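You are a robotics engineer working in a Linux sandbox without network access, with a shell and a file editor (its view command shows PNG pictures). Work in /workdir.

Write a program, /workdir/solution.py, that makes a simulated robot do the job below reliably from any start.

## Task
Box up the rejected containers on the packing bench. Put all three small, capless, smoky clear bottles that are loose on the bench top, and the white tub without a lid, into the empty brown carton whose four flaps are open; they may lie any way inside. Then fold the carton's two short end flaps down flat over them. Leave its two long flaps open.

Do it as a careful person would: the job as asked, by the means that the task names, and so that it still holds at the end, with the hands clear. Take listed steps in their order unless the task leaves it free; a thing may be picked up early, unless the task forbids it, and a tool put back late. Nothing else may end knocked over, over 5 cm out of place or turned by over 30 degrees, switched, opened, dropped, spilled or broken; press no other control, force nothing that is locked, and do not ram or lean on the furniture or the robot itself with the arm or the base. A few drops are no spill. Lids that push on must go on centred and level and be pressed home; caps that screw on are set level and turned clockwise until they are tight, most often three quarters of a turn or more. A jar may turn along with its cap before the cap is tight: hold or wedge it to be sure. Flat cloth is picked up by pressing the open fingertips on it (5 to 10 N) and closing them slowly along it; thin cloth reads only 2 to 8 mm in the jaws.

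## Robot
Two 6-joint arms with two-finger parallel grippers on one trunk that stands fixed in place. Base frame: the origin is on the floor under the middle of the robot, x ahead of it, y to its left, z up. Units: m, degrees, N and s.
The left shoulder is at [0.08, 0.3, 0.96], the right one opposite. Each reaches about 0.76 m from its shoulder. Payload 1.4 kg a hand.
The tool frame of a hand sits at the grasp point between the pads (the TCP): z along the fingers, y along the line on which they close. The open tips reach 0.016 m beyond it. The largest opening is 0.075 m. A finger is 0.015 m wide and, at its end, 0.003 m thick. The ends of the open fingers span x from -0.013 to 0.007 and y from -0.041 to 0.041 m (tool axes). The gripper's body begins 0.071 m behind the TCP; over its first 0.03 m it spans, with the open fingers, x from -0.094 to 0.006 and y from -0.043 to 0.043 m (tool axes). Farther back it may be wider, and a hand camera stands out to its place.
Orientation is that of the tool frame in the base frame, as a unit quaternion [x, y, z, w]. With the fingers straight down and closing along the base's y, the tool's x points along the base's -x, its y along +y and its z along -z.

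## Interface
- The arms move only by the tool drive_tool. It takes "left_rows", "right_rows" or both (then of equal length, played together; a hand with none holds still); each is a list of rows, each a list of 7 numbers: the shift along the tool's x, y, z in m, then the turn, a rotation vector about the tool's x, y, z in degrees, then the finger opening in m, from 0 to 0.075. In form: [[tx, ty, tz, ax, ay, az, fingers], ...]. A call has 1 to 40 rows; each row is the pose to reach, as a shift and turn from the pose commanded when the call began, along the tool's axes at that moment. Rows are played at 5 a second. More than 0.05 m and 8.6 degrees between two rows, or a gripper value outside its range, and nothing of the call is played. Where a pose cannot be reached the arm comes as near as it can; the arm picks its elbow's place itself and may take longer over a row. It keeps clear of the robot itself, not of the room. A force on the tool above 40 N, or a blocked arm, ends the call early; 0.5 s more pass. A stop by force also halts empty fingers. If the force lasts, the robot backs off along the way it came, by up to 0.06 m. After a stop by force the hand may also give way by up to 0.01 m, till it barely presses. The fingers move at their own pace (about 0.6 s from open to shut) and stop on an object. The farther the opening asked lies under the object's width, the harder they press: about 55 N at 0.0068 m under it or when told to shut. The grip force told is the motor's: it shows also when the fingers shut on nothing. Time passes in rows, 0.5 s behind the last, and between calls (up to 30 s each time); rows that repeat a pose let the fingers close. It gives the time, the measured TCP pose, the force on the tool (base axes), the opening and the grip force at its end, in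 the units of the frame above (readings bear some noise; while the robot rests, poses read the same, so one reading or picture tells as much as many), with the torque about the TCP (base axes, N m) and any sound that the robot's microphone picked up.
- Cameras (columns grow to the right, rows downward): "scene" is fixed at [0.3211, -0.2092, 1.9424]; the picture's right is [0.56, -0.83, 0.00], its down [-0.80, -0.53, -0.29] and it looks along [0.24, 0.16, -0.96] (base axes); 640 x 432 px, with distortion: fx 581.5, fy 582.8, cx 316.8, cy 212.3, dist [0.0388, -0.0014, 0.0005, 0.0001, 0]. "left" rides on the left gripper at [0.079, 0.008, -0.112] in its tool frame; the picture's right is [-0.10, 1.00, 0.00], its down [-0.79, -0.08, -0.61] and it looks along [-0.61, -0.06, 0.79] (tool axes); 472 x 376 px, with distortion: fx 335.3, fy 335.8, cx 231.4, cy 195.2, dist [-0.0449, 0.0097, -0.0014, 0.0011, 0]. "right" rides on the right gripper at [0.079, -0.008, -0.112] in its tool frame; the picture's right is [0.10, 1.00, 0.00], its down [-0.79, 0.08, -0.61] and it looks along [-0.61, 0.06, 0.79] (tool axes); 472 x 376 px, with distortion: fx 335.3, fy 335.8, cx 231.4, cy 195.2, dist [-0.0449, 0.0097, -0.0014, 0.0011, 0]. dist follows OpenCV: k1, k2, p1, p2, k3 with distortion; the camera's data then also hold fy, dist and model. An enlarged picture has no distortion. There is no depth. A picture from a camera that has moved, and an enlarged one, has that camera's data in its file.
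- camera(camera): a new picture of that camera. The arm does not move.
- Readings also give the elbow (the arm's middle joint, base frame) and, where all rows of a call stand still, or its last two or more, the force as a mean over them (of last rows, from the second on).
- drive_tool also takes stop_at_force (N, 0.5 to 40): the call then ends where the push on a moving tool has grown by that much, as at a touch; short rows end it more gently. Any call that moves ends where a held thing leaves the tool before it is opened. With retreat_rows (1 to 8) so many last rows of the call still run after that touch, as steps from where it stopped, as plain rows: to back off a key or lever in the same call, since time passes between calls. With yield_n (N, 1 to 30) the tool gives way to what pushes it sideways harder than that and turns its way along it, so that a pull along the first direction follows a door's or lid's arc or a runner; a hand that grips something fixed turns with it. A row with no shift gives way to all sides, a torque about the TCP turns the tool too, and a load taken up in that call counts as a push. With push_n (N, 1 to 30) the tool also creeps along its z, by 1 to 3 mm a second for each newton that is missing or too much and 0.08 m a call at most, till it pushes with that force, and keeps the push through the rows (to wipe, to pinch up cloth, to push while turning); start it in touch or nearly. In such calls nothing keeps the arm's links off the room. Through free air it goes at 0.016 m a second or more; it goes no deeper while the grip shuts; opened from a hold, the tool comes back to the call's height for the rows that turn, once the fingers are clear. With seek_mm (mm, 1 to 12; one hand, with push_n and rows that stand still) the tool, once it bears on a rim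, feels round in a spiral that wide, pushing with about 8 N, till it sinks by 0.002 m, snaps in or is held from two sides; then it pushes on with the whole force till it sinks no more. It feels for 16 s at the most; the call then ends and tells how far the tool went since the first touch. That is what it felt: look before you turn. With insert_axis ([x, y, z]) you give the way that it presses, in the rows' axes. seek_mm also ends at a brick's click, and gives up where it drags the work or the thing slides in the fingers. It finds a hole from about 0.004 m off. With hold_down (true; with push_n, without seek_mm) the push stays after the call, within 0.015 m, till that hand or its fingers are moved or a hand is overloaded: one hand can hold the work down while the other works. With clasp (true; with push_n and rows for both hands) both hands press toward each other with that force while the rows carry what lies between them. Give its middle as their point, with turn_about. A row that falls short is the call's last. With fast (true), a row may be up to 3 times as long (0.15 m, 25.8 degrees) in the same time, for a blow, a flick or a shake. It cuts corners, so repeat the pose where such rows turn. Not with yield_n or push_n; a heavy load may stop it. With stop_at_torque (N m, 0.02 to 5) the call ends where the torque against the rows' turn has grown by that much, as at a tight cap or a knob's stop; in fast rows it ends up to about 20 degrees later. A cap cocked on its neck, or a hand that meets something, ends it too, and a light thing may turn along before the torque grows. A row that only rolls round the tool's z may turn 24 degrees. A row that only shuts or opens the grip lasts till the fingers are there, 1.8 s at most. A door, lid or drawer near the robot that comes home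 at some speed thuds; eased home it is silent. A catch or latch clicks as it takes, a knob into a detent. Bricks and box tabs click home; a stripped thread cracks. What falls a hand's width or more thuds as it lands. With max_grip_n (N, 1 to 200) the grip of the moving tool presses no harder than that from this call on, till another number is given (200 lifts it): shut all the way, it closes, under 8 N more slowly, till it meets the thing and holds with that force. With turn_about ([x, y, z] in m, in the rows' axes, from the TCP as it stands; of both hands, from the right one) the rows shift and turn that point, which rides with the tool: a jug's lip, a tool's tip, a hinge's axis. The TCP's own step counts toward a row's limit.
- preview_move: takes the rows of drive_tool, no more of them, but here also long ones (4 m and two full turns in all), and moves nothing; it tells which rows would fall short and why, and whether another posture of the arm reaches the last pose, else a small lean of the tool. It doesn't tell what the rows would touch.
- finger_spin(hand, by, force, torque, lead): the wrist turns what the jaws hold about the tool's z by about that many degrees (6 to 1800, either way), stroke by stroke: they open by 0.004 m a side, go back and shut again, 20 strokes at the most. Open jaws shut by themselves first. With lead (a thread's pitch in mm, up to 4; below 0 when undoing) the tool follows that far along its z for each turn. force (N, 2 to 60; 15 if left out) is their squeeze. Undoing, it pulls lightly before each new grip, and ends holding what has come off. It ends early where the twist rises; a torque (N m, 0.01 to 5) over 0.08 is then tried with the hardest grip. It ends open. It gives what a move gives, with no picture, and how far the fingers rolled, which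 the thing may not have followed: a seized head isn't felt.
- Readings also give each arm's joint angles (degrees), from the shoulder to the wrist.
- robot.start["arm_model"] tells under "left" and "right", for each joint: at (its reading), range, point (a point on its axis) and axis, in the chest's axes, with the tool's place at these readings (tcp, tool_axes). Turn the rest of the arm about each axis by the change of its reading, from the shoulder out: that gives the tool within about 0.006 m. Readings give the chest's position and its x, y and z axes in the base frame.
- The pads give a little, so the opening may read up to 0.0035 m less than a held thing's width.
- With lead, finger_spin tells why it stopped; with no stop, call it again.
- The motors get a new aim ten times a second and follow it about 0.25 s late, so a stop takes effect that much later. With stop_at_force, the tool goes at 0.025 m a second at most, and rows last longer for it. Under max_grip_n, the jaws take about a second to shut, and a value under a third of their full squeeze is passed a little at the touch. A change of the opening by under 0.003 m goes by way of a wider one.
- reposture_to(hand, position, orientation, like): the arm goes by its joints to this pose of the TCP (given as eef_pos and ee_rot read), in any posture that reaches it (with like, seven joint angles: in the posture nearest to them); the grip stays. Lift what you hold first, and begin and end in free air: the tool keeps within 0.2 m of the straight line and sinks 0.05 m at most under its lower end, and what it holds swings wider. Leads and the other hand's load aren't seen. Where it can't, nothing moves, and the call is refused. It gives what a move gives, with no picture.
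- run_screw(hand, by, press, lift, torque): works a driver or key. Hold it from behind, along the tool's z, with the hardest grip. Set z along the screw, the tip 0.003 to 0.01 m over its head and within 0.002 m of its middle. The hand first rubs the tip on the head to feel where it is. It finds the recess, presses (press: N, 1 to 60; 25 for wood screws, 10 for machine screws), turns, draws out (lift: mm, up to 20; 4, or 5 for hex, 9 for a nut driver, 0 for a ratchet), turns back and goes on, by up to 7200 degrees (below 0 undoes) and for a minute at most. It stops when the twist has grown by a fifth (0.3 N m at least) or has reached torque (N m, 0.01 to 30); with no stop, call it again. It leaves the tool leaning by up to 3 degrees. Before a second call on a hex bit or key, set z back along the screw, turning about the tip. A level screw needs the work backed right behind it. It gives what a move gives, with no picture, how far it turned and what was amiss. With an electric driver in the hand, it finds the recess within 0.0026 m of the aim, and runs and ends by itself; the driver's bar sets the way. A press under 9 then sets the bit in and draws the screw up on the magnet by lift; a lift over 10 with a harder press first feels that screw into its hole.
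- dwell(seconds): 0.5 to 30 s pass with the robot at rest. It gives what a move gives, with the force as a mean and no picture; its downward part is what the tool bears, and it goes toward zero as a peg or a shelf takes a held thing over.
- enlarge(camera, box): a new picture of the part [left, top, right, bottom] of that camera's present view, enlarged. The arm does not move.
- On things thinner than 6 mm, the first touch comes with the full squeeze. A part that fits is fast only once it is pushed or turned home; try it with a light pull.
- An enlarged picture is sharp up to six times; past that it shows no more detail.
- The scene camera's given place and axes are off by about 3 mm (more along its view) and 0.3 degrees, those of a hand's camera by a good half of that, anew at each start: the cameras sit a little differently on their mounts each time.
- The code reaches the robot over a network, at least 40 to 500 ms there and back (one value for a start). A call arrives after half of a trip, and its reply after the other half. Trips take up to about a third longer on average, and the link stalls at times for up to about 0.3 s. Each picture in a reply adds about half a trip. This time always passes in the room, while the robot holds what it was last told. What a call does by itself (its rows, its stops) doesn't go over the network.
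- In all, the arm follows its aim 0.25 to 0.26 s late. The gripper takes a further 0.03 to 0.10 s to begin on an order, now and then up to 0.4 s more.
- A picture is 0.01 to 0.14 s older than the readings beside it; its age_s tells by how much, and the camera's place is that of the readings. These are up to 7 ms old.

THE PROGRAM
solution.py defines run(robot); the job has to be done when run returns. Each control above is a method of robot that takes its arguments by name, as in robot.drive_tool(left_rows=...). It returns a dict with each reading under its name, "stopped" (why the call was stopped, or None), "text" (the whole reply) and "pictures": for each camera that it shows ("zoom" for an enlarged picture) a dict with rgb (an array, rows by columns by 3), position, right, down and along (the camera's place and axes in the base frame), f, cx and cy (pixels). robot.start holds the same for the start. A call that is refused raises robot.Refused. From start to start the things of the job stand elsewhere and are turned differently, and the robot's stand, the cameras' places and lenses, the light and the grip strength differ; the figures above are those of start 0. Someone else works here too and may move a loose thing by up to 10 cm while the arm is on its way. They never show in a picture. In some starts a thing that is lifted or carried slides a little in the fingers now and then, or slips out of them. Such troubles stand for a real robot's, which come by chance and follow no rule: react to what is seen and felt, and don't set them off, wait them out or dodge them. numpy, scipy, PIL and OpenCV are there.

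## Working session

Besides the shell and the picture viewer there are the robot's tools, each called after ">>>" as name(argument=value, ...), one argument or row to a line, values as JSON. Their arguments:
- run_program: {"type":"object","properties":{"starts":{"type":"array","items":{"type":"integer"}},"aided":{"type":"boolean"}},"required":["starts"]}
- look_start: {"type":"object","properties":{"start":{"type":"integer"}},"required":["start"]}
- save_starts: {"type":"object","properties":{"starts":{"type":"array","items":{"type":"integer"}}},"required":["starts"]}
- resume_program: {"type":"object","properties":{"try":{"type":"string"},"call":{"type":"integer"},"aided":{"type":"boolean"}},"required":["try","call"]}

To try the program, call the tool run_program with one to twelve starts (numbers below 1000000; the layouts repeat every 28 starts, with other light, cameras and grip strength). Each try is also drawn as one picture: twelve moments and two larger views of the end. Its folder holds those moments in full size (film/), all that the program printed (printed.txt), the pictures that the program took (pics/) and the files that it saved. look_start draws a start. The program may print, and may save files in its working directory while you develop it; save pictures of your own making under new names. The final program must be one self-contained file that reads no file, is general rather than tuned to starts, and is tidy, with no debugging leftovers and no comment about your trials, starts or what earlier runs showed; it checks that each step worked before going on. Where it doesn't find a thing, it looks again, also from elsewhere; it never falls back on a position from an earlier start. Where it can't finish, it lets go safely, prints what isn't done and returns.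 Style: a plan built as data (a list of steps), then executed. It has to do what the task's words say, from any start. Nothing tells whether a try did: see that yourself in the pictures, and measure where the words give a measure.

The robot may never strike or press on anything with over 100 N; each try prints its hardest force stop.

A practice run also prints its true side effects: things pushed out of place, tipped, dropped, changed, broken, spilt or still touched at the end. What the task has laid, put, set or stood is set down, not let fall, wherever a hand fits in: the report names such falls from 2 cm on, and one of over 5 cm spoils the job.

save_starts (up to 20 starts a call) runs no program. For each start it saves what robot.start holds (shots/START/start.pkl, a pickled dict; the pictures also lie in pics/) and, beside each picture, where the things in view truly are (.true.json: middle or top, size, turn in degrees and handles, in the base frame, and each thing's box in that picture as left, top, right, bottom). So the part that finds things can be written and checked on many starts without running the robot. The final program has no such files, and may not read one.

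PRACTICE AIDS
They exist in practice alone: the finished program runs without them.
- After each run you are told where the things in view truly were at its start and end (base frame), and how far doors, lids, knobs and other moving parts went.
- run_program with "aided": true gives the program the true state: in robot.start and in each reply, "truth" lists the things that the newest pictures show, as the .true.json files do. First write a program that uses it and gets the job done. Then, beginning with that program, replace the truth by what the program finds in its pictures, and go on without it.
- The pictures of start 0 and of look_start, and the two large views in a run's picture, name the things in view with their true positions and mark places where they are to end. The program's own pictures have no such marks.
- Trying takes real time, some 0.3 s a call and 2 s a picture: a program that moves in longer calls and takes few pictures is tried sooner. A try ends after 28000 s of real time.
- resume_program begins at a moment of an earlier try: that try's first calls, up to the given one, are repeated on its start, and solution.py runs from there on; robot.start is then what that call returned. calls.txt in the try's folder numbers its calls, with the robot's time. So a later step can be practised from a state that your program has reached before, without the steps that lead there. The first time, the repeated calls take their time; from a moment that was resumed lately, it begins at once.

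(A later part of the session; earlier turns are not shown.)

>>> run_program(
  starts=[290,291,292,293,294,295,296,297,298],
)

```text
start 290: the program ran to its end; ended at 288 s after 118 calls; force stops 0; side effects: none; picture: runs/029_start290/film.png
truly, at the start (base frame, m): retained sample bottle middle [0.705, -0.307, 0.862], turned -81.0 degrees; bench carton middle [0.571, -0.029, 0.871], turned 82.0 degrees; retained sample bottle middle [0.559, 0.238, 0.862], turned 67.0 degrees; cracked bottle middle [0.615, -0.447, 0.862], turned -9.0 degrees; small tub middle [0.645, 0.492, 0.869], turned -165.0 degrees; bench carton first short flap middle [0.594, 0.131, 0.968], turned to 100.0 degrees (shut 0.0, open 115.0); bench carton second short flap middle [0.548, -0.192, 0.968], turned to 103.0 degrees (shut 0.0, open 115.0); bench carton first long flap middle [0.455, -0.013, 0.973], turned to 106.0 degrees (shut 0.0, open 115.0); tool drawer middle [0.624, -0.4, 0.695], slid to 0.0 (shut 0.0, open 0.36); bench carton second long flap middle [0.69, -0.046, 0.972], turned to 109.0 degrees (shut 0.0, open 115.0)
truly, at the end (base frame, m): retained sample bottle middle [0.623, 0.004, 0.868], turned -28.0 degrees; bench carton middle [0.571, -0.029, 0.871], turned 82.0 degrees; retained sample bottle middle [0.56, -0.104, 0.868], turned -4.0 degrees; cracked bottle middle [0.571, 0.069, 0.868], turned 74.0 degrees; small tub middle [0.569, -0.027, 0.875], turned 102.0 degrees; bench carton first short flap middle [0.586, 0.074, 0.92], turned to -0.0 degrees (shut 0.0, open 115.0); bench carton second short flap middle [0.557, -0.132, 0.92], turned to -0.0 degrees (shut 0.0, open 115.0); bench carton first long flap middle [0.455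, -0.013, 0.973], turned to 106.1 degrees (shut 0.0, open 115.0)
truly, parts that move: bench carton first short flap turns from 0 (shut) to 115 (open) degrees: 100 at the start, -0 to 100 on the way, -0 at the end; bench carton second short flap turns from 0 (shut) to 115 (open) degrees: 103 at the start, -0 to 103 on the way, -0 at the end; bench carton first long flap turns from 0 (shut) to 115 (open) degrees: 106 at the start, 106 to 106.1 on the way, 106.1 at the end; tool drawer slides from 0 (shut) to 360 (open) mm: 0 at the start, 0 to 0 on the way, 0 at the end; bench carton second long flap turns from 0 (shut) to 115 (open) degrees: 109 at the start, 109 to 109.1 on the way, 109.1 at the end; packed carton first long flap turns from 0 (shut) to 115 (open) degrees: 3.7 at the start, 3.7 to 3.7 on the way, 3.7 at the end; packed carton second short flap turns from 0 (shut) to 115 (open) degrees: -0 at the start, -0 to -0 on the way, -0 at the end; scale tare button slides from 0 (shut) to 5 (open) mm: -0 at the start, -0 to -0 on the way, -0 at the end
The containers are in the carton and its short flaps are down.

start 291: the program ran to its end; ended at 289 s after 125 calls; force stops 0; side effects: none; picture: runs/029_start291/film.png
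truly, at the start (base frame, m): retained sample bottle middle [0.519, -0.28, 0.862], turned 65.0 degrees; bench carton middle [0.6, 0.0, 0.871], turned -90.0 degrees; retained sample bottle middle [0.513, 0.217, 0.862], turned 116.0 degrees; cracked bottle middle [0.624, -0.411, 0.862], turned 113.0 degrees; small tub middle [0.682, 0.305, 0.869], turned 23.0 degrees; bench carton first short flap middle [0.6, -0.162, 0.968], turned to 100.0 degrees (shut 0.0, open 115.0); bench carton second short flap middle [0.6, 0.164, 0.968], turned to 103.0 degrees (shut 0.0, open 115.0); bench carton second long flap middle [0.48, 0.0, 0.972], turned to 109.0 degrees (shut 0.0, open 115.0); tool drawer middle [0.624, -0.4, 0.695], slid to 0.0 (shut 0.0, open 0.36); bench carton first long flap middle [0.717, 0.0, 0.973], turned to 106.0 degrees (shut 0.0, open 115.0)
truly, at the end (base frame, m): retained sample bottle middle [0.604, 0.077, 0.868], turned 127.0 degrees; bench carton middle [0.6, 0.0, 0.871], turned -90.0 degrees; retained sample bottle middle [0.601, -0.043, 0.868], turned 96.0 degrees; cracked bottle middle [0.585, 0.021, 0.868], turned -169.0 degrees; small tub middle [0.64, -0.001, 0.875], turned 12.0 degrees; bench carton first short flap middle [0.6, -0.104, 0.92], turned to -0.0 degrees (shut 0.0, open 115.0); bench carton second short flap middle [0.6, 0.104, 0.92], turned to -0.0 degrees (shut 0.0, open 115.0)
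truly, parts that move: bench carton first short flap turns from 0 (shut) to 115 (open) degrees: 100 at the start, -0 to 100 on the way, -0 at the end; bench carton second short flap turns from 0 (shut) to 115 (open) degrees: 103 at the start, -0 to 103 on the way, -0 at the end; bench carton second long flap turns from 0 (shut) to 115 (open) degrees: 109 at the start, 109 to 109.1 on the way, 109.1 at the end; tool drawer slides from 0 (shut) to 360 (open) mm: 0 at the start, 0 to 0 on the way, 0 at the end; bench carton first long flap turns from 0 (shut) to 115 (open) degrees: 106 at the start, 106 to 106.1 on the way, 106.1 at the end; packed carton first long flap turns from 0 (shut) to 115 (open) degrees: 3.7 at the start, 3.7 to 3.7 on the way, 3.7 at the end; packed carton second short flap turns from 0 (shut) to 115 (open) degrees: -0 at the start, -0 to -0 on the way, -0 at the end; packed carton second long flap turns from 0 (shut) to 115 (open) degrees: 6.7 at the start, 6.7 to 6.7 on the way, 6.7 at the end
pack container 1 of 4: the tub is no longer where it was
The containers are in the carton and its short flaps are down.

start 292: the program ran to its end; ended at 276 s after 116 calls; force stops 0; side effects: none; picture: runs/029_start292/film.png
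truly, at the start (base frame, m): retained sample bottle middle [0.597, -0.269, 0.862], turned 63.0 degrees; bench carton middle [0.604, -0.028, 0.871], turned 95.0 degrees; retained sample bottle middle [0.57, 0.22, 0.862], turned -172.0 degrees; cracked bottle middle [0.625, -0.432, 0.862], turned -106.0 degrees; small tub middle [0.511, 0.369, 0.869], turned 98.0 degrees; bench carton first short flap middle [0.591, 0.133, 0.968], turned to 100.0 degrees (shut 0.0, open 115.0); bench carton second short flap middle [0.617, -0.192, 0.968], turned to 103.0 degrees (shut 0.0, open 115.0); bench carton first long flap middle [0.487, -0.037, 0.973], turned to 106.0 degrees (shut 0.0, open 115.0); tool drawer middle [0.624, -0.4, 0.695], slid to 0.0 (shut 0.0, open 0.36); bench carton second long flap middle [0.723, -0.018, 0.972], turned to 109.0 degrees (shut 0.0, open 115.0)
truly, at the end (base frame, m): retained sample bottle middle [0.565, -0.007, 0.868], turned 106.0 degrees; bench carton middle [0.604, -0.028, 0.871], turned 95.0 degrees; retained sample bottle middle [0.587, -0.055, 0.868], turned 134.0 degrees; cracked bottle middle [0.615, 0.039, 0.868], turned -28.0 degrees; small tub middle [0.659, -0.032, 0.875], turned 68.0 degrees; bench carton first short flap middle [0.596, 0.076, 0.92], turned to -0.0 degrees (shut 0.0, open 115.0); bench carton second short flap middle [0.613, -0.132, 0.92], turned to -0.0 degrees (shut 0.0, open 115.0); bench carton first long flap middle [0.487, -0.037, 0.973], turned to 106.1 degrees (shut 0.0, open 115.0)
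truly, parts that move: bench carton first short flap turns from 0 (shut) to 115 (open) degrees: 100 at the start, -0 to 100 on the way, -0 at the end; bench carton second short flap turns from 0 (shut) to 115 (open) degrees: 103 at the start, -0 to 103 on the way, -0 at the end; bench carton first long flap turns from 0 (shut) to 115 (open) degrees: 106 at the start, 106 to 106.1 on the way, 106.1 at the end; tool drawer slides from 0 (shut) to 360 (open) mm: 0 at the start, 0 to 0 on the way, 0 at the end; bench carton second long flap turns from 0 (shut) to 115 (open) degrees: 109 at the start, 109 to 109.1 on the way, 109.1 at the end; scale tare button slides from 0 (shut) to 5 (open) mm: -0 at the start, -0 to -0 on the way, -0 at the end; packed carton second short flap turns from 0 (shut) to 115 (open) degrees: -0 at the start, -0 to -0 on the way, -0 at the end; packed carton first long flap turns from 0 (shut) to 115 (open) degrees: 3.7 at the start, 3.7 to 3.7 on the way, 3.7 at the end
The containers are in the carton and its short flaps are down.

start 293: the program ran to its end; ended at 278 s after 116 calls; force stops 0; side effects: none; picture: runs/029_start293/film.png
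truly, at the start (base frame, m): retained sample bottle middle [0.612, -0.322, 0.862], turned -17.0 degrees; bench carton middle [0.65, 0.0, 0.871], turned -90.0 degrees; retained sample bottle middle [0.761, 0.338, 0.862], turned -123.0 degrees; cracked bottle middle [0.717, -0.269, 0.862], turned -16.0 degrees; small tub middle [0.629, 0.244, 0.869], turned -68.0 degrees; bench carton first short flap middle [0.65, -0.162, 0.968], turned to 100.0 degrees (shut 0.0, open 115.0); bench carton second short flap middle [0.65, 0.164, 0.968], turned to 103.0 degrees (shut 0.0, open 115.0); bench carton second long flap middle [0.53, 0.0, 0.972], turned to 109.0 degrees (shut 0.0, open 115.0); tool drawer middle [0.674, -0.4, 0.695], slid to 0.0 (shut 0.0, open 0.36)
truly, at the end (base frame, m): retained sample bottle middle [0.633, 0.028, 0.868], turned 56.0 degrees; bench carton middle [0.65, 0.0, 0.871], turned -90.0 degrees; retained sample bottle middle [0.623, -0.025, 0.868], turned 158.0 degrees; cracked bottle middle [0.705, -0.065, 0.868], turned -1.0 degrees; small tub middle [0.694, 0.016, 0.875], turned -67.0 degrees; bench carton first short flap middle [0.65, -0.104, 0.92], turned to -0.0 degrees (shut 0.0, open 115.0); bench carton second short flap middle [0.65, 0.104, 0.92], turned to -0.0 degrees (shut 0.0, open 115.0)
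truly, parts that move: bench carton first short flap turns from 0 (shut) to 115 (open) degrees: 100 at the start, -0 to 100 on the way, -0 at the end; bench carton second short flap turns from 0 (shut) to 115 (open) degrees: 103 at the start, -0 to 103 on the way, -0 at the end; bench carton second long flap turns from 0 (shut) to 115 (open) degrees: 109 at the start, 109 to 109.1 on the way, 109.1 at the end; tool drawer slides from 0 (shut) to 360 (open) mm: 0 at the start, 0 to 0 on the way, 0 at the end; bench carton first long flap turns from 0 (shut) to 115 (open) degrees: 106 at the start, 106 to 106.1 on the way, 106.1 at the end; scale tare button slides from 0 (shut) to 5 (open) mm: -0 at the start, -0 to -0 on the way, -0 at the end; packed carton first long flap turns from 0 (shut) to 115 (open) degrees: 3.7 at the start, 3.7 to 3.7 on the way, 3.7 at the end; packed carton second short flap turns from 0 (shut) to 115 (open) degrees: -0 at the start, -0 to -0 on the way, -0 at the end
The containers are in the carton and its short flaps are down.

start 294: the program ran to its end; ended at 288 s after 123 calls; force stops 0; side effects: none; picture: runs/029_start294/film.png
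truly, at the start (base frame, m): retained sample bottle middle [0.64, -0.433, 0.862], turned -100.0 degrees; bench carton middle [0.587, -0.025, 0.871], turned 86.0 degrees; retained sample bottle middle [0.547, 0.187, 0.862], turned 114.0 degrees; cracked bottle middle [0.541, -0.321, 0.862], turned 46.0 degrees; small tub middle [0.564, 0.428, 0.869], turned -163.0 degrees; bench carton first short flap middle [0.597, 0.136, 0.968], turned to 100.0 degrees (shut 0.0, open 115.0); bench carton second short flap middle [0.576, -0.189, 0.968], turned to 103.0 degrees (shut 0.0, open 115.0); bench carton first long flap middle [0.47, -0.017, 0.973], turned to 106.0 degrees (shut 0.0, open 115.0); tool drawer middle [0.624, -0.45, 0.695], slid to 0.0 (shut 0.0, open 0.36); packed carton first long flap middle [0.817, 0.418, 0.928], turned to 3.7 degrees (shut 0.0, open 115.0)
truly, at the end (base frame, m): retained sample bottle middle [0.644, 0.057, 0.868], turned -44.0 degrees; bench carton middle [0.587, -0.025, 0.871], turned 86.0 degrees; retained sample bottle middle [0.569, -0.061, 0.868], turned 119.0 degrees; cracked bottle middle [0.579, 0.002, 0.868], turned 128.0 degrees; small tub middle [0.639, -0.038, 0.875], turned 153.0 degrees; bench carton first short flap middle [0.594, 0.079, 0.92], turned to -0.0 degrees (shut 0.0, open 115.0); bench carton second short flap middle [0.581, -0.129, 0.92], turned to -0.0 degrees (shut 0.0, open 115.0); bench carton first long flap middle [0.47, -0.017, 0.973], turned to 106.1 degrees (shut 0.0, open 115.0)
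truly, parts that move: bench carton first short flap turns from 0 (shut) to 115 (open) degrees: 100 at the start, -0 to 100 on the way, -0 at the end; bench carton second short flap turns from 0 (shut) to 115 (open) degrees: 103 at the start, -0 to 103 on the way, -0 at the end; bench carton first long flap turns from 0 (shut) to 115 (open) degrees: 106 at the start, 106 to 106.1 on the way, 106.1 at the end; tool drawer slides from 0 (shut) to 360 (open) mm: 0 at the start, 0 to 0 on the way, 0 at the end; packed carton first long flap turns from 0 (shut) to 115 (open) degrees: 3.7 at the start, 3.7 to 3.7 on the way, 3.7 at the end; bench carton second long flap turns from 0 (shut) to 115 (open) degrees: 109 at the start, 109 to 109.1 on the way, 109.1 at the end; packed carton second short flap turns from 0 (shut) to 115 (open) degrees: -0 at the start, -0 to -0 on the way, -0 at the end; packed carton second long flap turns from 0 (shut) to 115 (open) degrees: 6.7 at the start, 6.7 to 6.7 on the way, 6.7 at the end
pack container 2 of 4: the bottle is no longer where it was
The containers are in the carton and its short flaps are down.

start 295: the program ran to its end; ended at 336 s after 124 calls; force stops 0; side effects: none; picture: runs/029_start295/film.png
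truly, at the start (base frame, m): retained sample bottle middle [0.659, -0.298, 0.862], turned 164.0 degrees; bench carton middle [0.603, 0.024, 0.871], turned 95.0 degrees; retained sample bottle middle [0.597, 0.272, 0.862], turned -76.0 degrees; cracked bottle middle [0.56, -0.498, 0.862], turned -55.0 degrees; small tub middle [0.595, 0.358, 0.869], turned -79.0 degrees; bench carton first short flap middle [0.588, 0.185, 0.968], turned to 100.0 degrees (shut 0.0, open 115.0); bench carton second short flap middle [0.618, -0.14, 0.968], turned to 103.0 degrees (shut 0.0, open 115.0); bench carton first long flap middle [0.486, 0.013, 0.973], turned to 106.0 degrees (shut 0.0, open 115.0); tool drawer middle [0.624, -0.4, 0.695], slid to 0.0 (shut 0.0, open 0.36); bench carton second long flap middle [0.722, 0.035, 0.972], turned to 109.0 degrees (shut 0.0, open 115.0)
truly, at the end (base frame, m): retained sample bottle middle [0.66, -0.016, 0.868], turned -157.0 degrees; bench carton middle [0.603, 0.024, 0.871], turned 95.0 degrees; retained sample bottle middle [0.601, -0.048, 0.868], turned -155.0 degrees; cracked bottle middle [0.592, 0.018, 0.868], turned 33.0 degrees; small tub middle [0.642, 0.054, 0.875], turned -109.0 degrees; bench carton first short flap middle [0.594, 0.128, 0.922], turned to 2.7 degrees (shut 0.0, open 115.0); bench carton second short flap middle [0.613, -0.08, 0.92], turned to -0.0 degrees (shut 0.0, open 115.0); bench carton first long flap middle [0.486, 0.013, 0.973], turned to 106.2 degrees (shut 0.0, open 115.0)
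truly, parts that move: bench carton first short flap turns from 0 (shut) to 115 (open) degrees: 100 at the start, 2.6 to 100 on the way, 2.7 at the end; bench carton second short flap turns from 0 (shut) to 115 (open) degrees: 103 at the start, -0 to 103 on the way, -0 at the end; bench carton first long flap turns from 0 (shut) to 115 (open) degrees: 106 at the start, 106 to 106.2 on the way, 106.2 at the end; tool drawer slides from 0 (shut) to 360 (open) mm: 0 at the start, 0 to 0 on the way, 0 at the end; bench carton second long flap turns from 0 (shut) to 115 (open) degrees: 109 at the start, 109 to 109.2 on the way, 109.2 at the end; packed carton first long flap turns from 0 (shut) to 115 (open) degrees: 3.7 at the start, 3.7 to 3.7 on the way, 3.7 at the end; packed carton second short flap turns from 0 (shut) to 115 (open) degrees: -0 at the start, -0 to -0 on the way, -0 at the end; packed carton second long flap turns from 0 (shut) to 115 (open) degrees: 6.7 at the start, 6.7 to 6.7 on the way, 6.7 at the end
pack container 2 of 4: the bottle is no longer where it was
The containers are in the carton and its short flaps are down.

start 296: the program ran to its end; ended at 279 s after 118 calls; force stops 0; side effects: none; picture: runs/029_start296/film.png
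truly, at the start (base frame, m): retained sample bottle middle [0.509, -0.406, 0.862], turned -164.0 degrees; bench carton middle [0.556, -0.133, 0.871], turned 91.0 degrees; retained sample bottle middle [0.558, 0.297, 0.862], turned -66.0 degrees; cracked bottle middle [0.536, -0.488, 0.862], turned 68.0 degrees; small tub middle [0.625, 0.45, 0.869], turned 119.0 degrees; bench carton first short flap middle [0.554, 0.029, 0.968], turned to 100.0 degrees (shut 0.0, open 115.0); bench carton second short flap middle [0.558, -0.297, 0.968], turned to 103.0 degrees (shut 0.0, open 115.0); tool drawer middle [0.624, -0.45, 0.695], slid to 0.0 (shut 0.0, open 0.36); packed carton first long flap middle [0.817, 0.418, 0.928], turned to 3.7 degrees (shut 0.0, open 115.0); bench carton first long flap middle [0.439, -0.134, 0.973], turned to 106.0 degrees (shut 0.0, open 115.0)
truly, at the end (base frame, m): retained sample bottle middle [0.546, -0.037, 0.868], turned -75.0 degrees; bench carton middle [0.556, -0.133, 0.871], turned 91.0 degrees; retained sample bottle middle [0.612, -0.068, 0.868], turned -91.0 degrees; cracked bottle middle [0.538, -0.102, 0.868], turned -176.0 degrees; small tub middle [0.571, -0.143, 0.875], turned 45.0 degrees; bench carton first short flap middle [0.555, -0.029, 0.92], turned to -0.0 degrees (shut 0.0, open 115.0); bench carton second short flap middle [0.557, -0.237, 0.92], turned to -0.0 degrees (shut 0.0, open 115.0); bench carton first long flap middle [0.439, -0.134, 0.973], turned to 106.1 degrees (shut 0.0, open 115.0)
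truly, parts that move: bench carton first short flap turns from 0 (shut) to 115 (open) degrees: 100 at the start, -0 to 100 on the way, -0 at the end; bench carton second short flap turns from 0 (shut) to 115 (open) degrees: 103 at the start, -0 to 103 on the way, -0 at the end; tool drawer slides from 0 (shut) to 360 (open) mm: 0 at the start, 0 to 0 on the way, 0 at the end; packed carton first long flap turns from 0 (shut) to 115 (open) degrees: 3.7 at the start, 3.7 to 3.7 on the way, 3.7 at the end; bench carton first long flap turns from 0 (shut) to 115 (open) degrees: 106 at the start, 106 to 106.1 on the way, 106.1 at the end; bench carton second long flap turns from 0 (shut) to 115 (open) degrees: 109 at the start, 109 to 109.2 on the way, 109.2 at the end; scale tare button slides from 0 (shut) to 5 (open) mm: -0 at the start, -0 to -0 on the way, -0 at the end; packed carton second short flap turns from 0 (shut) to 115 (open) degrees: -0 at the start, -0 to -0 on the way, -0 at the end
The containers are in the carton and its short flaps are down.

start 297: the program ran to its end; ended at 263 s after 115 calls; force stops 0; side effects: none; picture: runs/029_start297/film.png
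truly, at the start (base frame, m): retained sample bottle middle [0.674, -0.202, 0.862], turned 19.0 degrees; bench carton middle [0.6, 0.0, 0.871], turned -90.0 degrees; retained sample bottle middle [0.64, 0.345, 0.862], turned 149.0 degrees; cracked bottle middle [0.525, -0.217, 0.862], turned 100.0 degrees; small tub middle [0.572, 0.221, 0.869], turned 22.0 degrees; bench carton first short flap middle [0.6, -0.162, 0.968], turned to 100.0 degrees (shut 0.0, open 115.0); bench carton second short flap middle [0.6, 0.164, 0.968], turned to 103.0 degrees (shut 0.0, open 115.0); tool drawer middle [0.624, -0.4, 0.695], slid to 0.0 (shut 0.0, open 0.36); bench carton second long flap middle [0.48, 0.0, 0.972], turned to 109.0 degrees (shut 0.0, open 115.0); bench carton first long flap middle [0.717, 0.0, 0.973], turned to 106.0 degrees (shut 0.0, open 115.0)
truly, at the end (base frame, m): retained sample bottle middle [0.603, 0.061, 0.868], turned 24.0 degrees; bench carton middle [0.6, 0.0, 0.871], turned -90.0 degrees; retained sample bottle middle [0.605, -0.084, 0.868], turned 75.0 degrees; cracked bottle middle [0.65, 0.028, 0.868], turned 81.0 degrees; small tub middle [0.6, 0.002, 0.875], turned 33.0 degrees; bench carton first short flap middle [0.6, -0.104, 0.92], turned to -0.0 degrees (shut 0.0, open 115.0); bench carton second short flap middle [0.6, 0.104, 0.92], turned to -0.0 degrees (shut 0.0, open 115.0)
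truly, parts that move: bench carton first short flap turns from 0 (shut) to 115 (open) degrees: 100 at the start, -0 to 100 on the way, -0 at the end; bench carton second short flap turns from 0 (shut) to 115 (open) degrees: 103 at the start, -0 to 103 on the way, -0 at the end; tool drawer slides from 0 (shut) to 360 (open) mm: 0 at the start, 0 to 0 on the way, 0 at the end; bench carton second long flap turns from 0 (shut) to 115 (open) degrees: 109 at the start, 109 to 109.1 on the way, 109.1 at the end; bench carton first long flap turns from 0 (shut) to 115 (open) degrees: 106 at the start, 106 to 106.1 on the way, 106.1 at the end; packed carton first long flap turns from 0 (shut) to 115 (open) degrees: 3.7 at the start, 3.7 to 3.7 on the way, 3.7 at the end; packed carton second short flap turns from 0 (shut) to 115 (open) degrees: -0 at the start, -0 to -0 on the way, -0 at the end; packed carton second long flap turns from 0 (shut) to 115 (open) degrees: 6.7 at the start, 6.7 to 6.7 on the way, 6.7 at the end
The containers are in the carton and its short flaps are down.

start 298: the program ran to its end; ended at 289 s after 116 calls; force stops 0; side effects: none; picture: runs/029_start298/film.png
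truly, at the start (base frame, m): retained sample bottle middle [0.557, -0.344, 0.862], turned 157.0 degrees; bench carton middle [0.596, -0.003, 0.871], turned 94.0 degrees; retained sample bottle middle [0.661, 0.216, 0.862], turned 47.0 degrees; cracked bottle middle [0.637, -0.392, 0.862], turned 105.0 degrees; small tub middle [0.607, 0.315, 0.869], turned 95.0 degrees; bench carton first short flap middle [0.584, 0.158, 0.968], turned to 100.0 degrees (shut 0.0, open 115.0); bench carton second short flap middle [0.609, -0.167, 0.968], turned to 103.0 degrees (shut 0.0, open 115.0); bench carton first long flap middle [0.479, -0.012, 0.973], turned to 106.0 degrees (shut 0.0, open 115.0); tool drawer middle [0.624, -0.45, 0.695], slid to 0.0 (shut 0.0, open 0.36); packed carton first long flap middle [0.817, 0.418, 0.928], turned to 3.7 degrees (shut 0.0, open 115.0); bench carton second long flap middle [0.715, 0.006, 0.972], turned to 109.0 degrees (shut 0.0, open 115.0)
truly, at the end (base frame, m): retained sample bottle middle [0.578, 0.077, 0.868], turned -120.0 degrees; bench carton middle [0.596, -0.003, 0.871], turned 94.0 degrees; retained sample bottle middle [0.592, -0.039, 0.868], turned 52.0 degrees; cracked bottle middle [0.638, 0.026, 0.868], turned 163.0 degrees; small tub middle [0.574, 0.017, 0.875], turned 33.0 degrees; bench carton first short flap middle [0.588, 0.101, 0.92], turned to -0.0 degrees (shut 0.0, open 115.0); bench carton second short flap middle [0.604, -0.107, 0.92], turned to -0.0 degrees (shut 0.0, open 115.0); bench carton first long flap middle [0.479, -0.012, 0.973], turned to 106.1 degrees (shut 0.0, open 115.0)
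truly, parts that move: bench carton first short flap turns from 0 (shut) to 115 (open) degrees: 100 at the start, -0 to 100 on the way, -0 at the end; bench carton second short flap turns from 0 (shut) to 115 (open) degrees: 103 at the start, -0 to 103 on the way, -0 at the end; bench carton first long flap turns from 0 (shut) to 115 (open) degrees: 106 at the start, 106 to 106.1 on the way, 106.1 at the end; tool drawer slides from 0 (shut) to 360 (open) mm: 0 at the start, 0 to 0 on the way, 0 at the end; packed carton first long flap turns from 0 (shut) to 115 (open) degrees: 3.7 at the start, 3.7 to 3.7 on the way, 3.7 at the end; bench carton second long flap turns from 0 (shut) to 115 (open) degrees: 109 at the start, 109 to 109.1 on the way, 109.1 at the end; packed carton second short flap turns from 0 (shut) to 115 (open) degrees: -0 at the start, -0 to -0 on the way, -0 at the end; print button slides from 0 (shut) to 5 (open) mm: -0 at the start, -0 to -0 on the way, -0 at the end
The containers are in the carton and its short flaps are down.
```

>>> run_program(
  starts=[299,300,301,302,303,304,305,306,307],
)

```text
start 299: the program ran to its end; ended at 313 s after 119 calls; force stops 0; side effects: none; picture: runs/030_start299/film.png
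truly, at the start (base frame, m): retained sample bottle middle [0.718, -0.26, 0.862], turned -75.0 degrees; bench carton middle [0.65, 0.0, 0.871], turned -90.0 degrees; retained sample bottle middle [0.654, 0.247, 0.862], turned -163.0 degrees; cracked bottle middle [0.679, -0.447, 0.862], turned -93.0 degrees; small tub middle [0.585, 0.412, 0.869], turned 142.0 degrees; bench carton first short flap middle [0.65, -0.162, 0.968], turned to 100.0 degrees (shut 0.0, open 115.0); bench carton second short flap middle [0.65, 0.164, 0.968], turned to 103.0 degrees (shut 0.0, open 115.0); bench carton second long flap middle [0.53, 0.0, 0.972], turned to 109.0 degrees (shut 0.0, open 115.0); tool drawer middle [0.674, -0.4, 0.695], slid to 0.0 (shut 0.0, open 0.36)
truly, at the end (base frame, m): retained sample bottle middle [0.697, -0.049, 0.868], turned -50.0 degrees; bench carton middle [0.65, 0.0, 0.871], turned -90.0 degrees; retained sample bottle middle [0.616, -0.008, 0.868], turned 145.0 degrees; cracked bottle middle [0.615, -0.106, 0.868], turned -29.0 degrees; small tub middle [0.705, 0.093, 0.875], turned 91.0 degrees; bench carton first short flap middle [0.65, -0.105, 0.92], turned to -0.0 degrees (shut 0.0, open 115.0); bench carton second short flap middle [0.651, 0.104, 0.927], turned to 8.7 degrees (shut 0.0, open 115.0)
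truly, parts that move: bench carton first short flap turns from 0 (shut) to 115 (open) degrees: 100 at the start, -0 to 100 on the way, -0 at the end; bench carton second short flap turns from 0 (shut) to 115 (open) degrees: 103 at the start, 7.7 to 103 on the way, 8.7 at the end; bench carton second long flap turns from 0 (shut) to 115 (open) degrees: 109 at the start, 109 to 109.1 on the way, 109.1 at the end; tool drawer slides from 0 (shut) to 360 (open) mm: 0 at the start, 0 to 0 on the way, 0 at the end; bench carton first long flap turns from 0 (shut) to 115 (open) degrees: 106 at the start, 106 to 106.1 on the way, 106.1 at the end; scale tare button slides from 0 (shut) to 5 (open) mm: -0 at the start, -0 to -0 on the way, -0 at the end; packed carton first long flap turns from 0 (shut) to 115 (open) degrees: 3.7 at the start, 3.7 to 3.7 on the way, 3.7 at the end; packed carton second short flap turns from 0 (shut) to 115 (open) degrees: -0 at the start, -0 to -0 on the way, -0 at the end
The containers are in the carton and its short flaps are down.

start 300: the program ran to its end; ended at 279 s after 115 calls; force stops 0; side effects: none; picture: runs/030_start300/film.png
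truly, at the start (base frame, m): retained sample bottle middle [0.636, -0.318, 0.862], turned 108.0 degrees; bench carton middle [0.593, -0.029, 0.871], turned 88.0 degrees; retained sample bottle middle [0.67, 0.183, 0.862], turned 18.0 degrees; cracked bottle middle [0.592, -0.401, 0.862], turned 86.0 degrees; small tub middle [0.679, 0.28, 0.869], turned -1.0 degrees; bench carton first short flap middle [0.599, 0.133, 0.968], turned to 100.0 degrees (shut 0.0, open 115.0); bench carton second short flap middle [0.586, -0.193, 0.968], turned to 103.0 degrees (shut 0.0, open 115.0); bench carton first long flap middle [0.476, -0.024, 0.973], turned to 106.0 degrees (shut 0.0, open 115.0); tool drawer middle [0.624, -0.4, 0.695], slid to 0.0 (shut 0.0, open 0.36); bench carton second long flap middle [0.713, -0.034, 0.972], turned to 109.0 degrees (shut 0.0, open 115.0)
truly, at the end (base frame, m): retained sample bottle middle [0.6, 0.071, 0.868], turned 179.0 degrees; bench carton middle [0.593, -0.029, 0.871], turned 88.0 degrees; retained sample bottle middle [0.579, -0.07, 0.868], turned 13.0 degrees; cracked bottle middle [0.58, -0.007, 0.868], turned 166.0 degrees; small tub middle [0.64, -0.019, 0.875], turned -43.0 degrees; bench carton first short flap middle [0.597, 0.075, 0.92], turned to -0.0 degrees (shut 0.0, open 115.0); bench carton second short flap middle [0.589, -0.133, 0.92], turned to -0.0 degrees (shut 0.0, open 115.0); bench carton first long flap middle [0.476, -0.024, 0.973], turned to 106.1 degrees (shut 0.0, open 115.0)
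truly, parts that move: bench carton first short flap turns from 0 (shut) to 115 (open) degrees: 100 at the start, -0 to 100 on the way, -0 at the end; bench carton second short flap turns from 0 (shut) to 115 (open) degrees: 103 at the start, -0 to 103 on the way, -0 at the end; bench carton first long flap turns from 0 (shut) to 115 (open) degrees: 106 at the start, 106 to 106.1 on the way, 106.1 at the end; tool drawer slides from 0 (shut) to 360 (open) mm: 0 at the start, 0 to 0 on the way, 0 at the end; bench carton second long flap turns from 0 (shut) to 115 (open) degrees: 109 at the start, 109 to 109.2 on the way, 109.2 at the end; scale tare button slides from 0 (shut) to 5 (open) mm: -0 at the start, -0 to -0 on the way, -0 at the end; packed carton first long flap turns from 0 (shut) to 115 (open) degrees: 3.7 at the start, 3.7 to 3.7 on the way, 3.7 at the end; print button slides from 0 (shut) to 5 (open) mm: -0 at the start, -0 to -0 on the way, -0 at the end
The containers are in the carton and its short flaps are down.

start 301: the program ran to its end; ended at 264 s after 118 calls; force stops 0; side effects: none; picture: runs/030_start301/film.png
truly, at the start (base frame, m): retained sample bottle middle [0.64, -0.2, 0.862], turned 48.0 degrees; bench carton middle [0.592, 0.042, 0.871], turned 87.0 degrees; retained sample bottle middle [0.604, 0.282, 0.862], turned -43.0 degrees; cracked bottle middle [0.67, -0.356, 0.862], turned -159.0 degrees; small tub middle [0.514, 0.465, 0.869], turned -98.0 degrees; bench carton first short flap middle [0.601, 0.203, 0.968], turned to 100.0 degrees (shut 0.0, open 115.0); bench carton second short flap middle [0.583, -0.122, 0.968], turned to 103.0 degrees (shut 0.0, open 115.0); bench carton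 first long flap middle [0.475, 0.049, 0.973], turned to 106.0 degrees (shut 0.0, open 115.0); tool drawer middle [0.624, -0.4, 0.695], slid to 0.0 (shut 0.0, open 0.36); bench carton second long flap middle [0.711, 0.035, 0.972], turned to 109.0 degrees (shut 0.0, open 115.0)
truly, at the end (base frame, m): retained sample bottle middle [0.64, -0.027, 0.868], turned 18.0 degrees; bench carton middle [0.592, 0.042, 0.871], turned 87.0 degrees; retained sample bottle middle [0.579, 0.019, 0.868], turned -91.0 degrees; cracked bottle middle [0.571, 0.072, 0.868], turned -63.0 degrees; small tub middle [0.644, 0.054, 0.875], turned -145.0 degrees; bench carton first short flap middle [0.598, 0.146, 0.92], turned to -0.0 degrees (shut 0.0, open 115.0); bench carton second short flap middle [0.586, -0.062, 0.92], turned to -0.0 degrees (shut 0.0, open 115.0); bench carton first long flap middle [0.475, 0.049, 0.973], turned to 106.1 degrees (shut 0.0, open 115.0)
truly, parts that move: bench carton first short flap turns from 0 (shut) to 115 (open) degrees: 100 at the start, -0 to 100 on the way, -0 at the end; bench carton second short flap turns from 0 (shut) to 115 (open) degrees: 103 at the start, -0 to 103 on the way, -0 at the end; bench carton first long flap turns from 0 (shut) to 115 (open) degrees: 106 at the start, 106 to 106.1 on the way, 106.1 at the end; tool drawer slides from 0 (shut) to 360 (open) mm: 0 at the start, 0 to 0 on the way, 0 at the end; bench carton second long flap turns from 0 (shut) to 115 (open) degrees: 109 at the start, 109 to 109.1 on the way, 109.1 at the end; scale tare button slides from 0 (shut) to 5 (open) mm: -0 at the start, -0 to -0 on the way, -0 at the end; packed carton first long flap turns from 0 (shut) to 115 (open) degrees: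 3.7 at the start, 3.7 to 3.7 on the way, 3.7 at the end; packed carton second short flap turns from 0 (shut) to 115 (open) degrees: -0 at the start, -0 to -0 on the way, -0 at the end
The containers are in the carton and its short flaps are down.

start 302: the program ran to its end; ended at 285 s after 120 calls; force stops 0; side effects: none; picture: runs/030_start302/film.png
truly, at the start (base frame, m): retained sample bottle middle [0.549, -0.259, 0.862], turned 172.0 degrees; bench carton middle [0.6, 0.0, 0.871], turned -90.0 degrees; retained sample bottle middle [0.575, 0.296, 0.862], turned 45.0 degrees; cracked bottle middle [0.616, -0.423, 0.862], turned 159.0 degrees; small tub middle [0.615, 0.389, 0.869], turned 79.0 degrees; bench carton first short flap middle [0.6, -0.162, 0.968], turned to 100.0 degrees (shut 0.0, open 115.0); bench carton second short flap middle [0.6, 0.164, 0.968], turned to 103.0 degrees (shut 0.0, open 115.0); tool drawer middle [0.624, -0.4, 0.695], slid to 0.0 (shut 0.0, open 0.36); bench carton second long flap middle [0.48, 0.0, 0.972], turned to 109.0 degrees (shut 0.0, open 115.0); bench carton first long flap middle [0.717, 0.0, 0.973], turned to 106.0 degrees (shut 0.0, open 115.0)
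truly, at the end (base frame, m): retained sample bottle middle [0.603, 0.078, 0.868], turned -127.0 degrees; bench carton middle [0.6, 0.0, 0.871], turned -90.0 degrees; retained sample bottle middle [0.613, -0.059, 0.868], turned -18.0 degrees; cracked bottle middle [0.639, 0.015, 0.868], turned -150.0 degrees; small tub middle [0.581, 0.016, 0.875], turned -11.0 degrees; bench carton first short flap middle [0.6, -0.104, 0.92], turned to -0.0 degrees (shut 0.0, open 115.0); bench carton second short flap middle [0.6, 0.104, 0.92], turned to -0.0 degrees (shut 0.0, open 115.0); bench carton second long flap middle [0.48, 0.0, 0.972], turned to 109.2 degrees (shut 0.0, open 115.0)
truly, parts that move: bench carton first short flap turns from 0 (shut) to 115 (open) degrees: 100 at the start, -0 to 100 on the way, -0 at the end; bench carton second short flap turns from 0 (shut) to 115 (open) degrees: 103 at the start, -0 to 103 on the way, -0 at the end; tool drawer slides from 0 (shut) to 360 (open) mm: 0 at the start, 0 to 0 on the way, 0 at the end; bench carton second long flap turns from 0 (shut) to 115 (open) degrees: 109 at the start, 109 to 109.2 on the way, 109.2 at the end; bench carton first long flap turns from 0 (shut) to 115 (open) degrees: 106 at the start, 106 to 106.1 on the way, 106.1 at the end; packed carton first long flap turns from 0 (shut) to 115 (open) degrees: 3.7 at the start, 3.7 to 3.7 on the way, 3.7 at the end; packed carton second short flap turns from 0 (shut) to 115 (open) degrees: -0 at the start, -0 to -0 on the way, -0 at the end; packed carton second long flap turns from 0 (shut) to 115 (open) degrees: 6.7 at the start, 6.7 to 6.7 on the way, 6.7 at the end
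pack container 3 of 4: the tub is no longer where it was
The containers are in the carton and its short flaps are down.

start 303: the program ran to its end; ended at 316 s after 129 calls; force stops 0; side effects: none; picture: runs/030_start303/film.png
truly, at the start (base frame, m): retained sample bottle middle [0.726, -0.2, 0.862], turned 140.0 degrees; bench carton middle [0.65, 0.0, 0.871], turned -90.0 degrees; retained sample bottle middle [0.686, 0.288, 0.862], turned -159.0 degrees; cracked bottle middle [0.673, -0.493, 0.862], turned 118.0 degrees; small tub middle [0.687, 0.389, 0.869], turned -45.0 degrees; bench carton first short flap middle [0.65, -0.162, 0.968], turned to 100.0 degrees (shut 0.0, open 115.0); bench carton second short flap middle [0.65, 0.164, 0.968], turned to 103.0 degrees (shut 0.0, open 115.0); bench carton second long flap middle [0.53, 0.0, 0.972], turned to 109.0 degrees (shut 0.0, open 115.0); tool drawer middle [0.674, -0.4, 0.695], slid to 0.0 (shut 0.0, open 0.36)
truly, at the end (base frame, m): retained sample bottle middle [0.705, -0.05, 0.868], turned 86.0 degrees; bench carton middle [0.65, 0.0, 0.871], turned -90.0 degrees; retained sample bottle middle [0.624, -0.017, 0.868], turned 129.0 degrees; cracked bottle middle [0.592, -0.103, 0.868], turned 174.0 degrees; small tub middle [0.66, 0.028, 0.875], turned -122.0 degrees; bench carton first short flap middle [0.65, -0.104, 0.92], turned to -0.0 degrees (shut 0.0, open 115.0); bench carton second short flap middle [0.65, 0.104, 0.922], turned to 2.7 degrees (shut 0.0, open 115.0)
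truly, parts that move: bench carton first short flap turns from 0 (shut) to 115 (open) degrees: 100 at the start, -0 to 100 on the way, -0 at the end; bench carton second short flap turns from 0 (shut) to 115 (open) degrees: 103 at the start, 2.7 to 103 on the way, 2.7 at the end; bench carton second long flap turns from 0 (shut) to 115 (open) degrees: 109 at the start, 109 to 109.1 on the way, 109.1 at the end; tool drawer slides from 0 (shut) to 360 (open) mm: 0 at the start, 0 to 0 on the way, 0 at the end; bench carton first long flap turns from 0 (shut) to 115 (open) degrees: 106 at the start, 106 to 106.1 on the way, 106.1 at the end; packed carton first long flap turns from 0 (shut) to 115 (open) degrees: 3.7 at the start, 3.7 to 3.7 on the way, 3.7 at the end; packed carton second short flap turns from 0 (shut) to 115 (open) degrees: -0 at the start, -0 to -0 on the way, -0 at the end; packed carton second long flap turns from 0 (shut) to 115 (open) degrees: 6.7 at the start, 6.7 to 6.7 on the way, 6.7 at the end
pack container 3 of 4: the tub is no longer where it was
The containers are in the carton and its short flaps are down.

start 304: the program ran to its end; ended at 310 s after 120 calls; force stops 0; side effects: none; picture: runs/030_start304/film.png
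truly, at the start (base frame, m): retained sample bottle middle [0.709, -0.279, 0.862], turned -119.0 degrees; bench carton middle [0.639, 0.041, 0.871], turned 82.0 degrees; retained sample bottle middle [0.74, 0.355, 0.862], turned 10.0 degrees; cracked bottle middle [0.586, -0.423, 0.862], turned -138.0 degrees; small tub middle [0.596, 0.318, 0.869], turned 133.0 degrees; bench carton first short flap middle [0.663, 0.201, 0.968], turned to 100.0 degrees (shut 0.0, open 115.0); bench carton second short flap middle [0.615, -0.121, 0.968], turned to 103.0 degrees (shut 0.0, open 115.0); bench carton first long flap middle [0.523, 0.058, 0.973], turned to 106.0 degrees (shut 0.0, open 115.0); tool drawer middle [0.674, -0.4, 0.695], slid to 0.0 (shut 0.0, open 0.36)
truly, at the end (base frame, m): retained sample bottle middle [0.693, -0.023, 0.868], turned -107.0 degrees; bench carton middle [0.639, 0.041, 0.871], turned 81.0 degrees; retained sample bottle middle [0.71, 0.112, 0.868], turned -31.0 degrees; cracked bottle middle [0.589, -0.064, 0.868], turned -91.0 degrees; small tub middle [0.656, 0.037, 0.875], turned 59.0 degrees; bench carton first short flap middle [0.655, 0.144, 0.92], turned to -0.0 degrees (shut 0.0, open 115.0); bench carton second short flap middle [0.624, -0.062, 0.92], turned to -0.0 degrees (shut 0.0, open 115.0); bench carton first long flap middle [0.523, 0.058, 0.973], turned to 106.2 degrees (shut 0.0, open 115.0)
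truly, parts that move: bench carton first short flap turns from 0 (shut) to 115 (open) degrees: 100 at the start, -0 to 100 on the way, -0 at the end; bench carton second short flap turns from 0 (shut) to 115 (open) degrees: 103 at the start, -0 to 103 on the way, -0 at the end; bench carton first long flap turns from 0 (shut) to 115 (open) degrees: 106 at the start, 106 to 106.2 on the way, 106.2 at the end; tool drawer slides from 0 (shut) to 360 (open) mm: 0 at the start, 0 to 0 on the way, 0 at the end; bench carton second long flap turns from 0 (shut) to 115 (open) degrees: 109 at the start, 109 to 109.2 on the way, 109.2 at the end; scale tare button slides from 0 (shut) to 5 (open) mm: -0 at the start, -0 to -0 on the way, -0 at the end; packed carton first long flap turns from 0 (shut) to 115 (open) degrees: 3.7 at the start, 3.7 to 3.7 on the way, 3.7 at the end; packed carton second short flap turns from 0 (shut) to 115 (open) degrees: -0 at the start, -0 to -0 on the way, -0 at the end
The containers are in the carton and its short flaps are down.

start 305: the program ran to its end; ended at 295 s after 119 calls; force stops 0; side effects: none; picture: runs/030_start305/film.png
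truly, at the start (base frame, m): retained sample bottle middle [0.56, -0.311, 0.862], turned 43.0 degrees; bench carton middle [0.6, 0.0, 0.871], turned -90.0 degrees; retained sample bottle middle [0.703, 0.357, 0.862], turned 126.0 degrees; cracked bottle middle [0.636, -0.438, 0.862], turned 18.0 degrees; small tub middle [0.691, 0.439, 0.869], turned 99.0 degrees; bench carton first short flap middle [0.6, -0.162, 0.968], turned to 100.0 degrees (shut 0.0, open 115.0); bench carton second short flap middle [0.6, 0.164, 0.968], turned to 103.0 degrees (shut 0.0, open 115.0); bench carton second long flap middle [0.48, 0.0, 0.972], turned to 109.0 degrees (shut 0.0, open 115.0); tool drawer middle [0.624, -0.4, 0.695], slid to 0.0 (shut 0.0, open 0.36); bench carton first long flap middle [0.717, 0.0, 0.973], turned to 106.0 degrees (shut 0.0, open 115.0)
truly, at the end (base frame, m): retained sample bottle middle [0.64, 0.02, 0.868], turned 81.0 degrees; bench carton middle [0.6, 0.0, 0.871], turned -90.0 degrees; retained sample bottle middle [0.596, -0.062, 0.868], turned 49.0 degrees; cracked bottle middle [0.604, 0.065, 0.868], turned 97.0 degrees; small tub middle [0.577, -0.002, 0.875], turned 41.0 degrees; bench carton first short flap middle [0.6, -0.104, 0.92], turned to -0.0 degrees (shut 0.0, open 115.0); bench carton second short flap middle [0.6, 0.104, 0.92], turned to -0.0 degrees (shut 0.0, open 115.0)
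truly, parts that move: bench carton first short flap turns from 0 (shut) to 115 (open) degrees: 100 at the start, -0 to 100 on the way, -0 at the end; bench carton second short flap turns from 0 (shut) to 115 (open) degrees: 103 at the start, -0 to 103 on the way, -0 at the end; bench carton second long flap turns from 0 (shut) to 115 (open) degrees: 109 at the start, 109 to 109.2 on the way, 109.2 at the end; tool drawer slides from 0 (shut) to 360 (open) mm: 0 at the start, 0 to 0 on the way, 0 at the end; bench carton first long flap turns from 0 (shut) to 115 (open) degrees: 106 at the start, 106 to 106.1 on the way, 106.1 at the end; packed carton first long flap turns from 0 (shut) to 115 (open) degrees: 3.7 at the start, 3.7 to 3.7 on the way, 3.7 at the end; packed carton second short flap turns from 0 (shut) to 115 (open) degrees: -0 at the start, -0 to -0 on the way, -0 at the end; packed carton second long flap turns from 0 (shut) to 115 (open) degrees: 6.7 at the start, 6.7 to 6.7 on the way, 6.7 at the end
The containers are in the carton and its short flaps are down.

start 306: the program ran to its end; ended at 280 s after 121 calls; force stops 0; side effects: none; picture: runs/030_start306/film.png
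truly, at the start (base frame, m): retained sample bottle middle [0.57, -0.313, 0.862], turned -18.0 degrees; bench carton middle [0.629, -0.01, 0.871], turned -86.0 degrees; retained sample bottle middle [0.71, 0.257, 0.862], turned 141.0 degrees; cracked bottle middle [0.738, -0.302, 0.862], turned -147.0 degrees; small tub middle [0.73, 0.406, 0.869], turned -100.0 degrees; bench carton first short flap middle [0.641, -0.171, 0.968], turned to 100.0 degrees (shut 0.0, open 115.0); bench carton second short flap middle [0.617, 0.154, 0.968], turned to 103.0 degrees (shut 0.0, open 115.0); bench carton second long flap middle [0.51, -0.019, 0.972], turned to 109.0 degrees (shut 0.0, open 115.0); tool drawer middle [0.674, -0.4, 0.695], slid to 0.0 (shut 0.0, open 0.36)
truly, at the end (base frame, m): retained sample bottle middle [0.616, 0.041, 0.868], turned 58.0 degrees; bench carton middle [0.629, -0.01, 0.871], turned -86.0 degrees; retained sample bottle middle [0.617, -0.028, 0.868], turned 80.0 degrees; cracked bottle middle [0.689, -0.071, 0.868], turned -119.0 degrees; small tub middle [0.674, 0.019, 0.875], turned -142.0 degrees; bench carton first short flap middle [0.637, -0.114, 0.92], turned to -0.0 degrees (shut 0.0, open 115.0); bench carton second short flap middle [0.621, 0.094, 0.922], turned to 2.6 degrees (shut 0.0, open 115.0)
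truly, parts that move: bench carton first short flap turns from 0 (shut) to 115 (open) degrees: 100 at the start, -0 to 100 on the way, -0 at the end; bench carton second short flap turns from 0 (shut) to 115 (open) degrees: 103 at the start, 2.6 to 103 on the way, 2.6 at the end; bench carton second long flap turns from 0 (shut) to 115 (open) degrees: 109 at the start, 109 to 109.1 on the way, 109.1 at the end; tool drawer slides from 0 (shut) to 360 (open) mm: 0 at the start, 0 to 0 on the way, 0 at the end; bench carton first long flap turns from 0 (shut) to 115 (open) degrees: 106 at the start, 106 to 106.1 on the way, 106.1 at the end; packed carton first long flap turns from 0 (shut) to 115 (open) degrees: 3.7 at the start, 3.7 to 3.7 on the way, 3.7 at the end; packed carton second short flap turns from 0 (shut) to 115 (open) degrees: -0 at the start, -0 to -0 on the way, -0 at the end; packed carton second long flap turns from 0 (shut) to 115 (open) degrees: 6.7 at the start, 6.7 to 6.7 on the way, 6.7 at the end
The containers are in the carton and its short flaps are down.

start 307: the program ran to its end; ended at 278 s after 119 calls; force stops 0; side effects: none; picture: runs/030_start307/film.png
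truly, at the start (base frame, m): retained sample bottle middle [0.579, -0.251, 0.862], turned 36.0 degrees; bench carton middle [0.6, -0.05, 0.871], turned -90.0 degrees; retained sample bottle middle [0.503, 0.186, 0.862], turned 180.0 degrees; cracked bottle middle [0.687, -0.343, 0.862], turned 26.0 degrees; small tub middle [0.678, 0.262, 0.869], turned 87.0 degrees; bench carton first short flap middle [0.6, -0.212, 0.968], turned to 100.0 degrees (shut 0.0, open 115.0); bench carton second short flap middle [0.6, 0.114, 0.968], turned to 103.0 degrees (shut 0.0, open 115.0); bench carton second long flap middle [0.48, -0.05, 0.972], turned to 109.0 degrees (shut 0.0, open 115.0); tool drawer middle [0.624, -0.45, 0.695], slid to 0.0 (shut 0.0, open 0.36); bench carton first long flap middle [0.717, -0.05, 0.973], turned to 106.0 degrees (shut 0.0, open 115.0); packed carton first long flap middle [0.817, 0.418, 0.928], turned to 3.7 degrees (shut 0.0, open 115.0)
truly, at the end (base frame, m): retained sample bottle middle [0.591, -0.025, 0.868], turned 41.0 degrees; bench carton middle [0.6, -0.05, 0.871], turned -90.0 degrees; retained sample bottle middle [0.581, -0.086, 0.868], turned 137.0 degrees; cracked bottle middle [0.587, 0.034, 0.868], turned 102.0 degrees; small tub middle [0.646, -0.031, 0.875], turned 53.0 degrees; bench carton first short flap middle [0.6, -0.154, 0.92], turned to -0.0 degrees (shut 0.0, open 115.0); bench carton second short flap middle [0.6, 0.054, 0.92], turned to -0.0 degrees (shut 0.0, open 115.0); bench carton second long flap middle [0.48, -0.05, 0.972], turned to 109.1 degrees (shut 0.0, open 115.0)
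truly, parts that move: bench carton first short flap turns from 0 (shut) to 115 (open) degrees: 100 at the start, -0 to 100 on the way, -0 at the end; bench carton second short flap turns from 0 (shut) to 115 (open) degrees: 103 at the start, -0 to 103 on the way, -0 at the end; bench carton second long flap turns from 0 (shut) to 115 (open) degrees: 109 at the start, 109 to 109.1 on the way, 109.1 at the end; tool drawer slides from 0 (shut) to 360 (open) mm: 0 at the start, 0 to 0 on the way, 0 at the end; bench carton first long flap turns from 0 (shut) to 115 (open) degrees: 106 at the start, 106 to 106.1 on the way, 106.1 at the end; packed carton first long flap turns from 0 (shut) to 115 (open) degrees: 3.7 at the start, 3.7 to 3.7 on the way, 3.7 at the end; packed carton second short flap turns from 0 (shut) to 115 (open) degrees: -0 at the start, -0 to -0 on the way, -0 at the end; packed carton second long flap turns from 0 (shut) to 115 (open) degrees: 6.7 at the start, 6.7 to 6.7 on the way, 6.7 at the end
The containers are in the carton and its short flaps are down.
```

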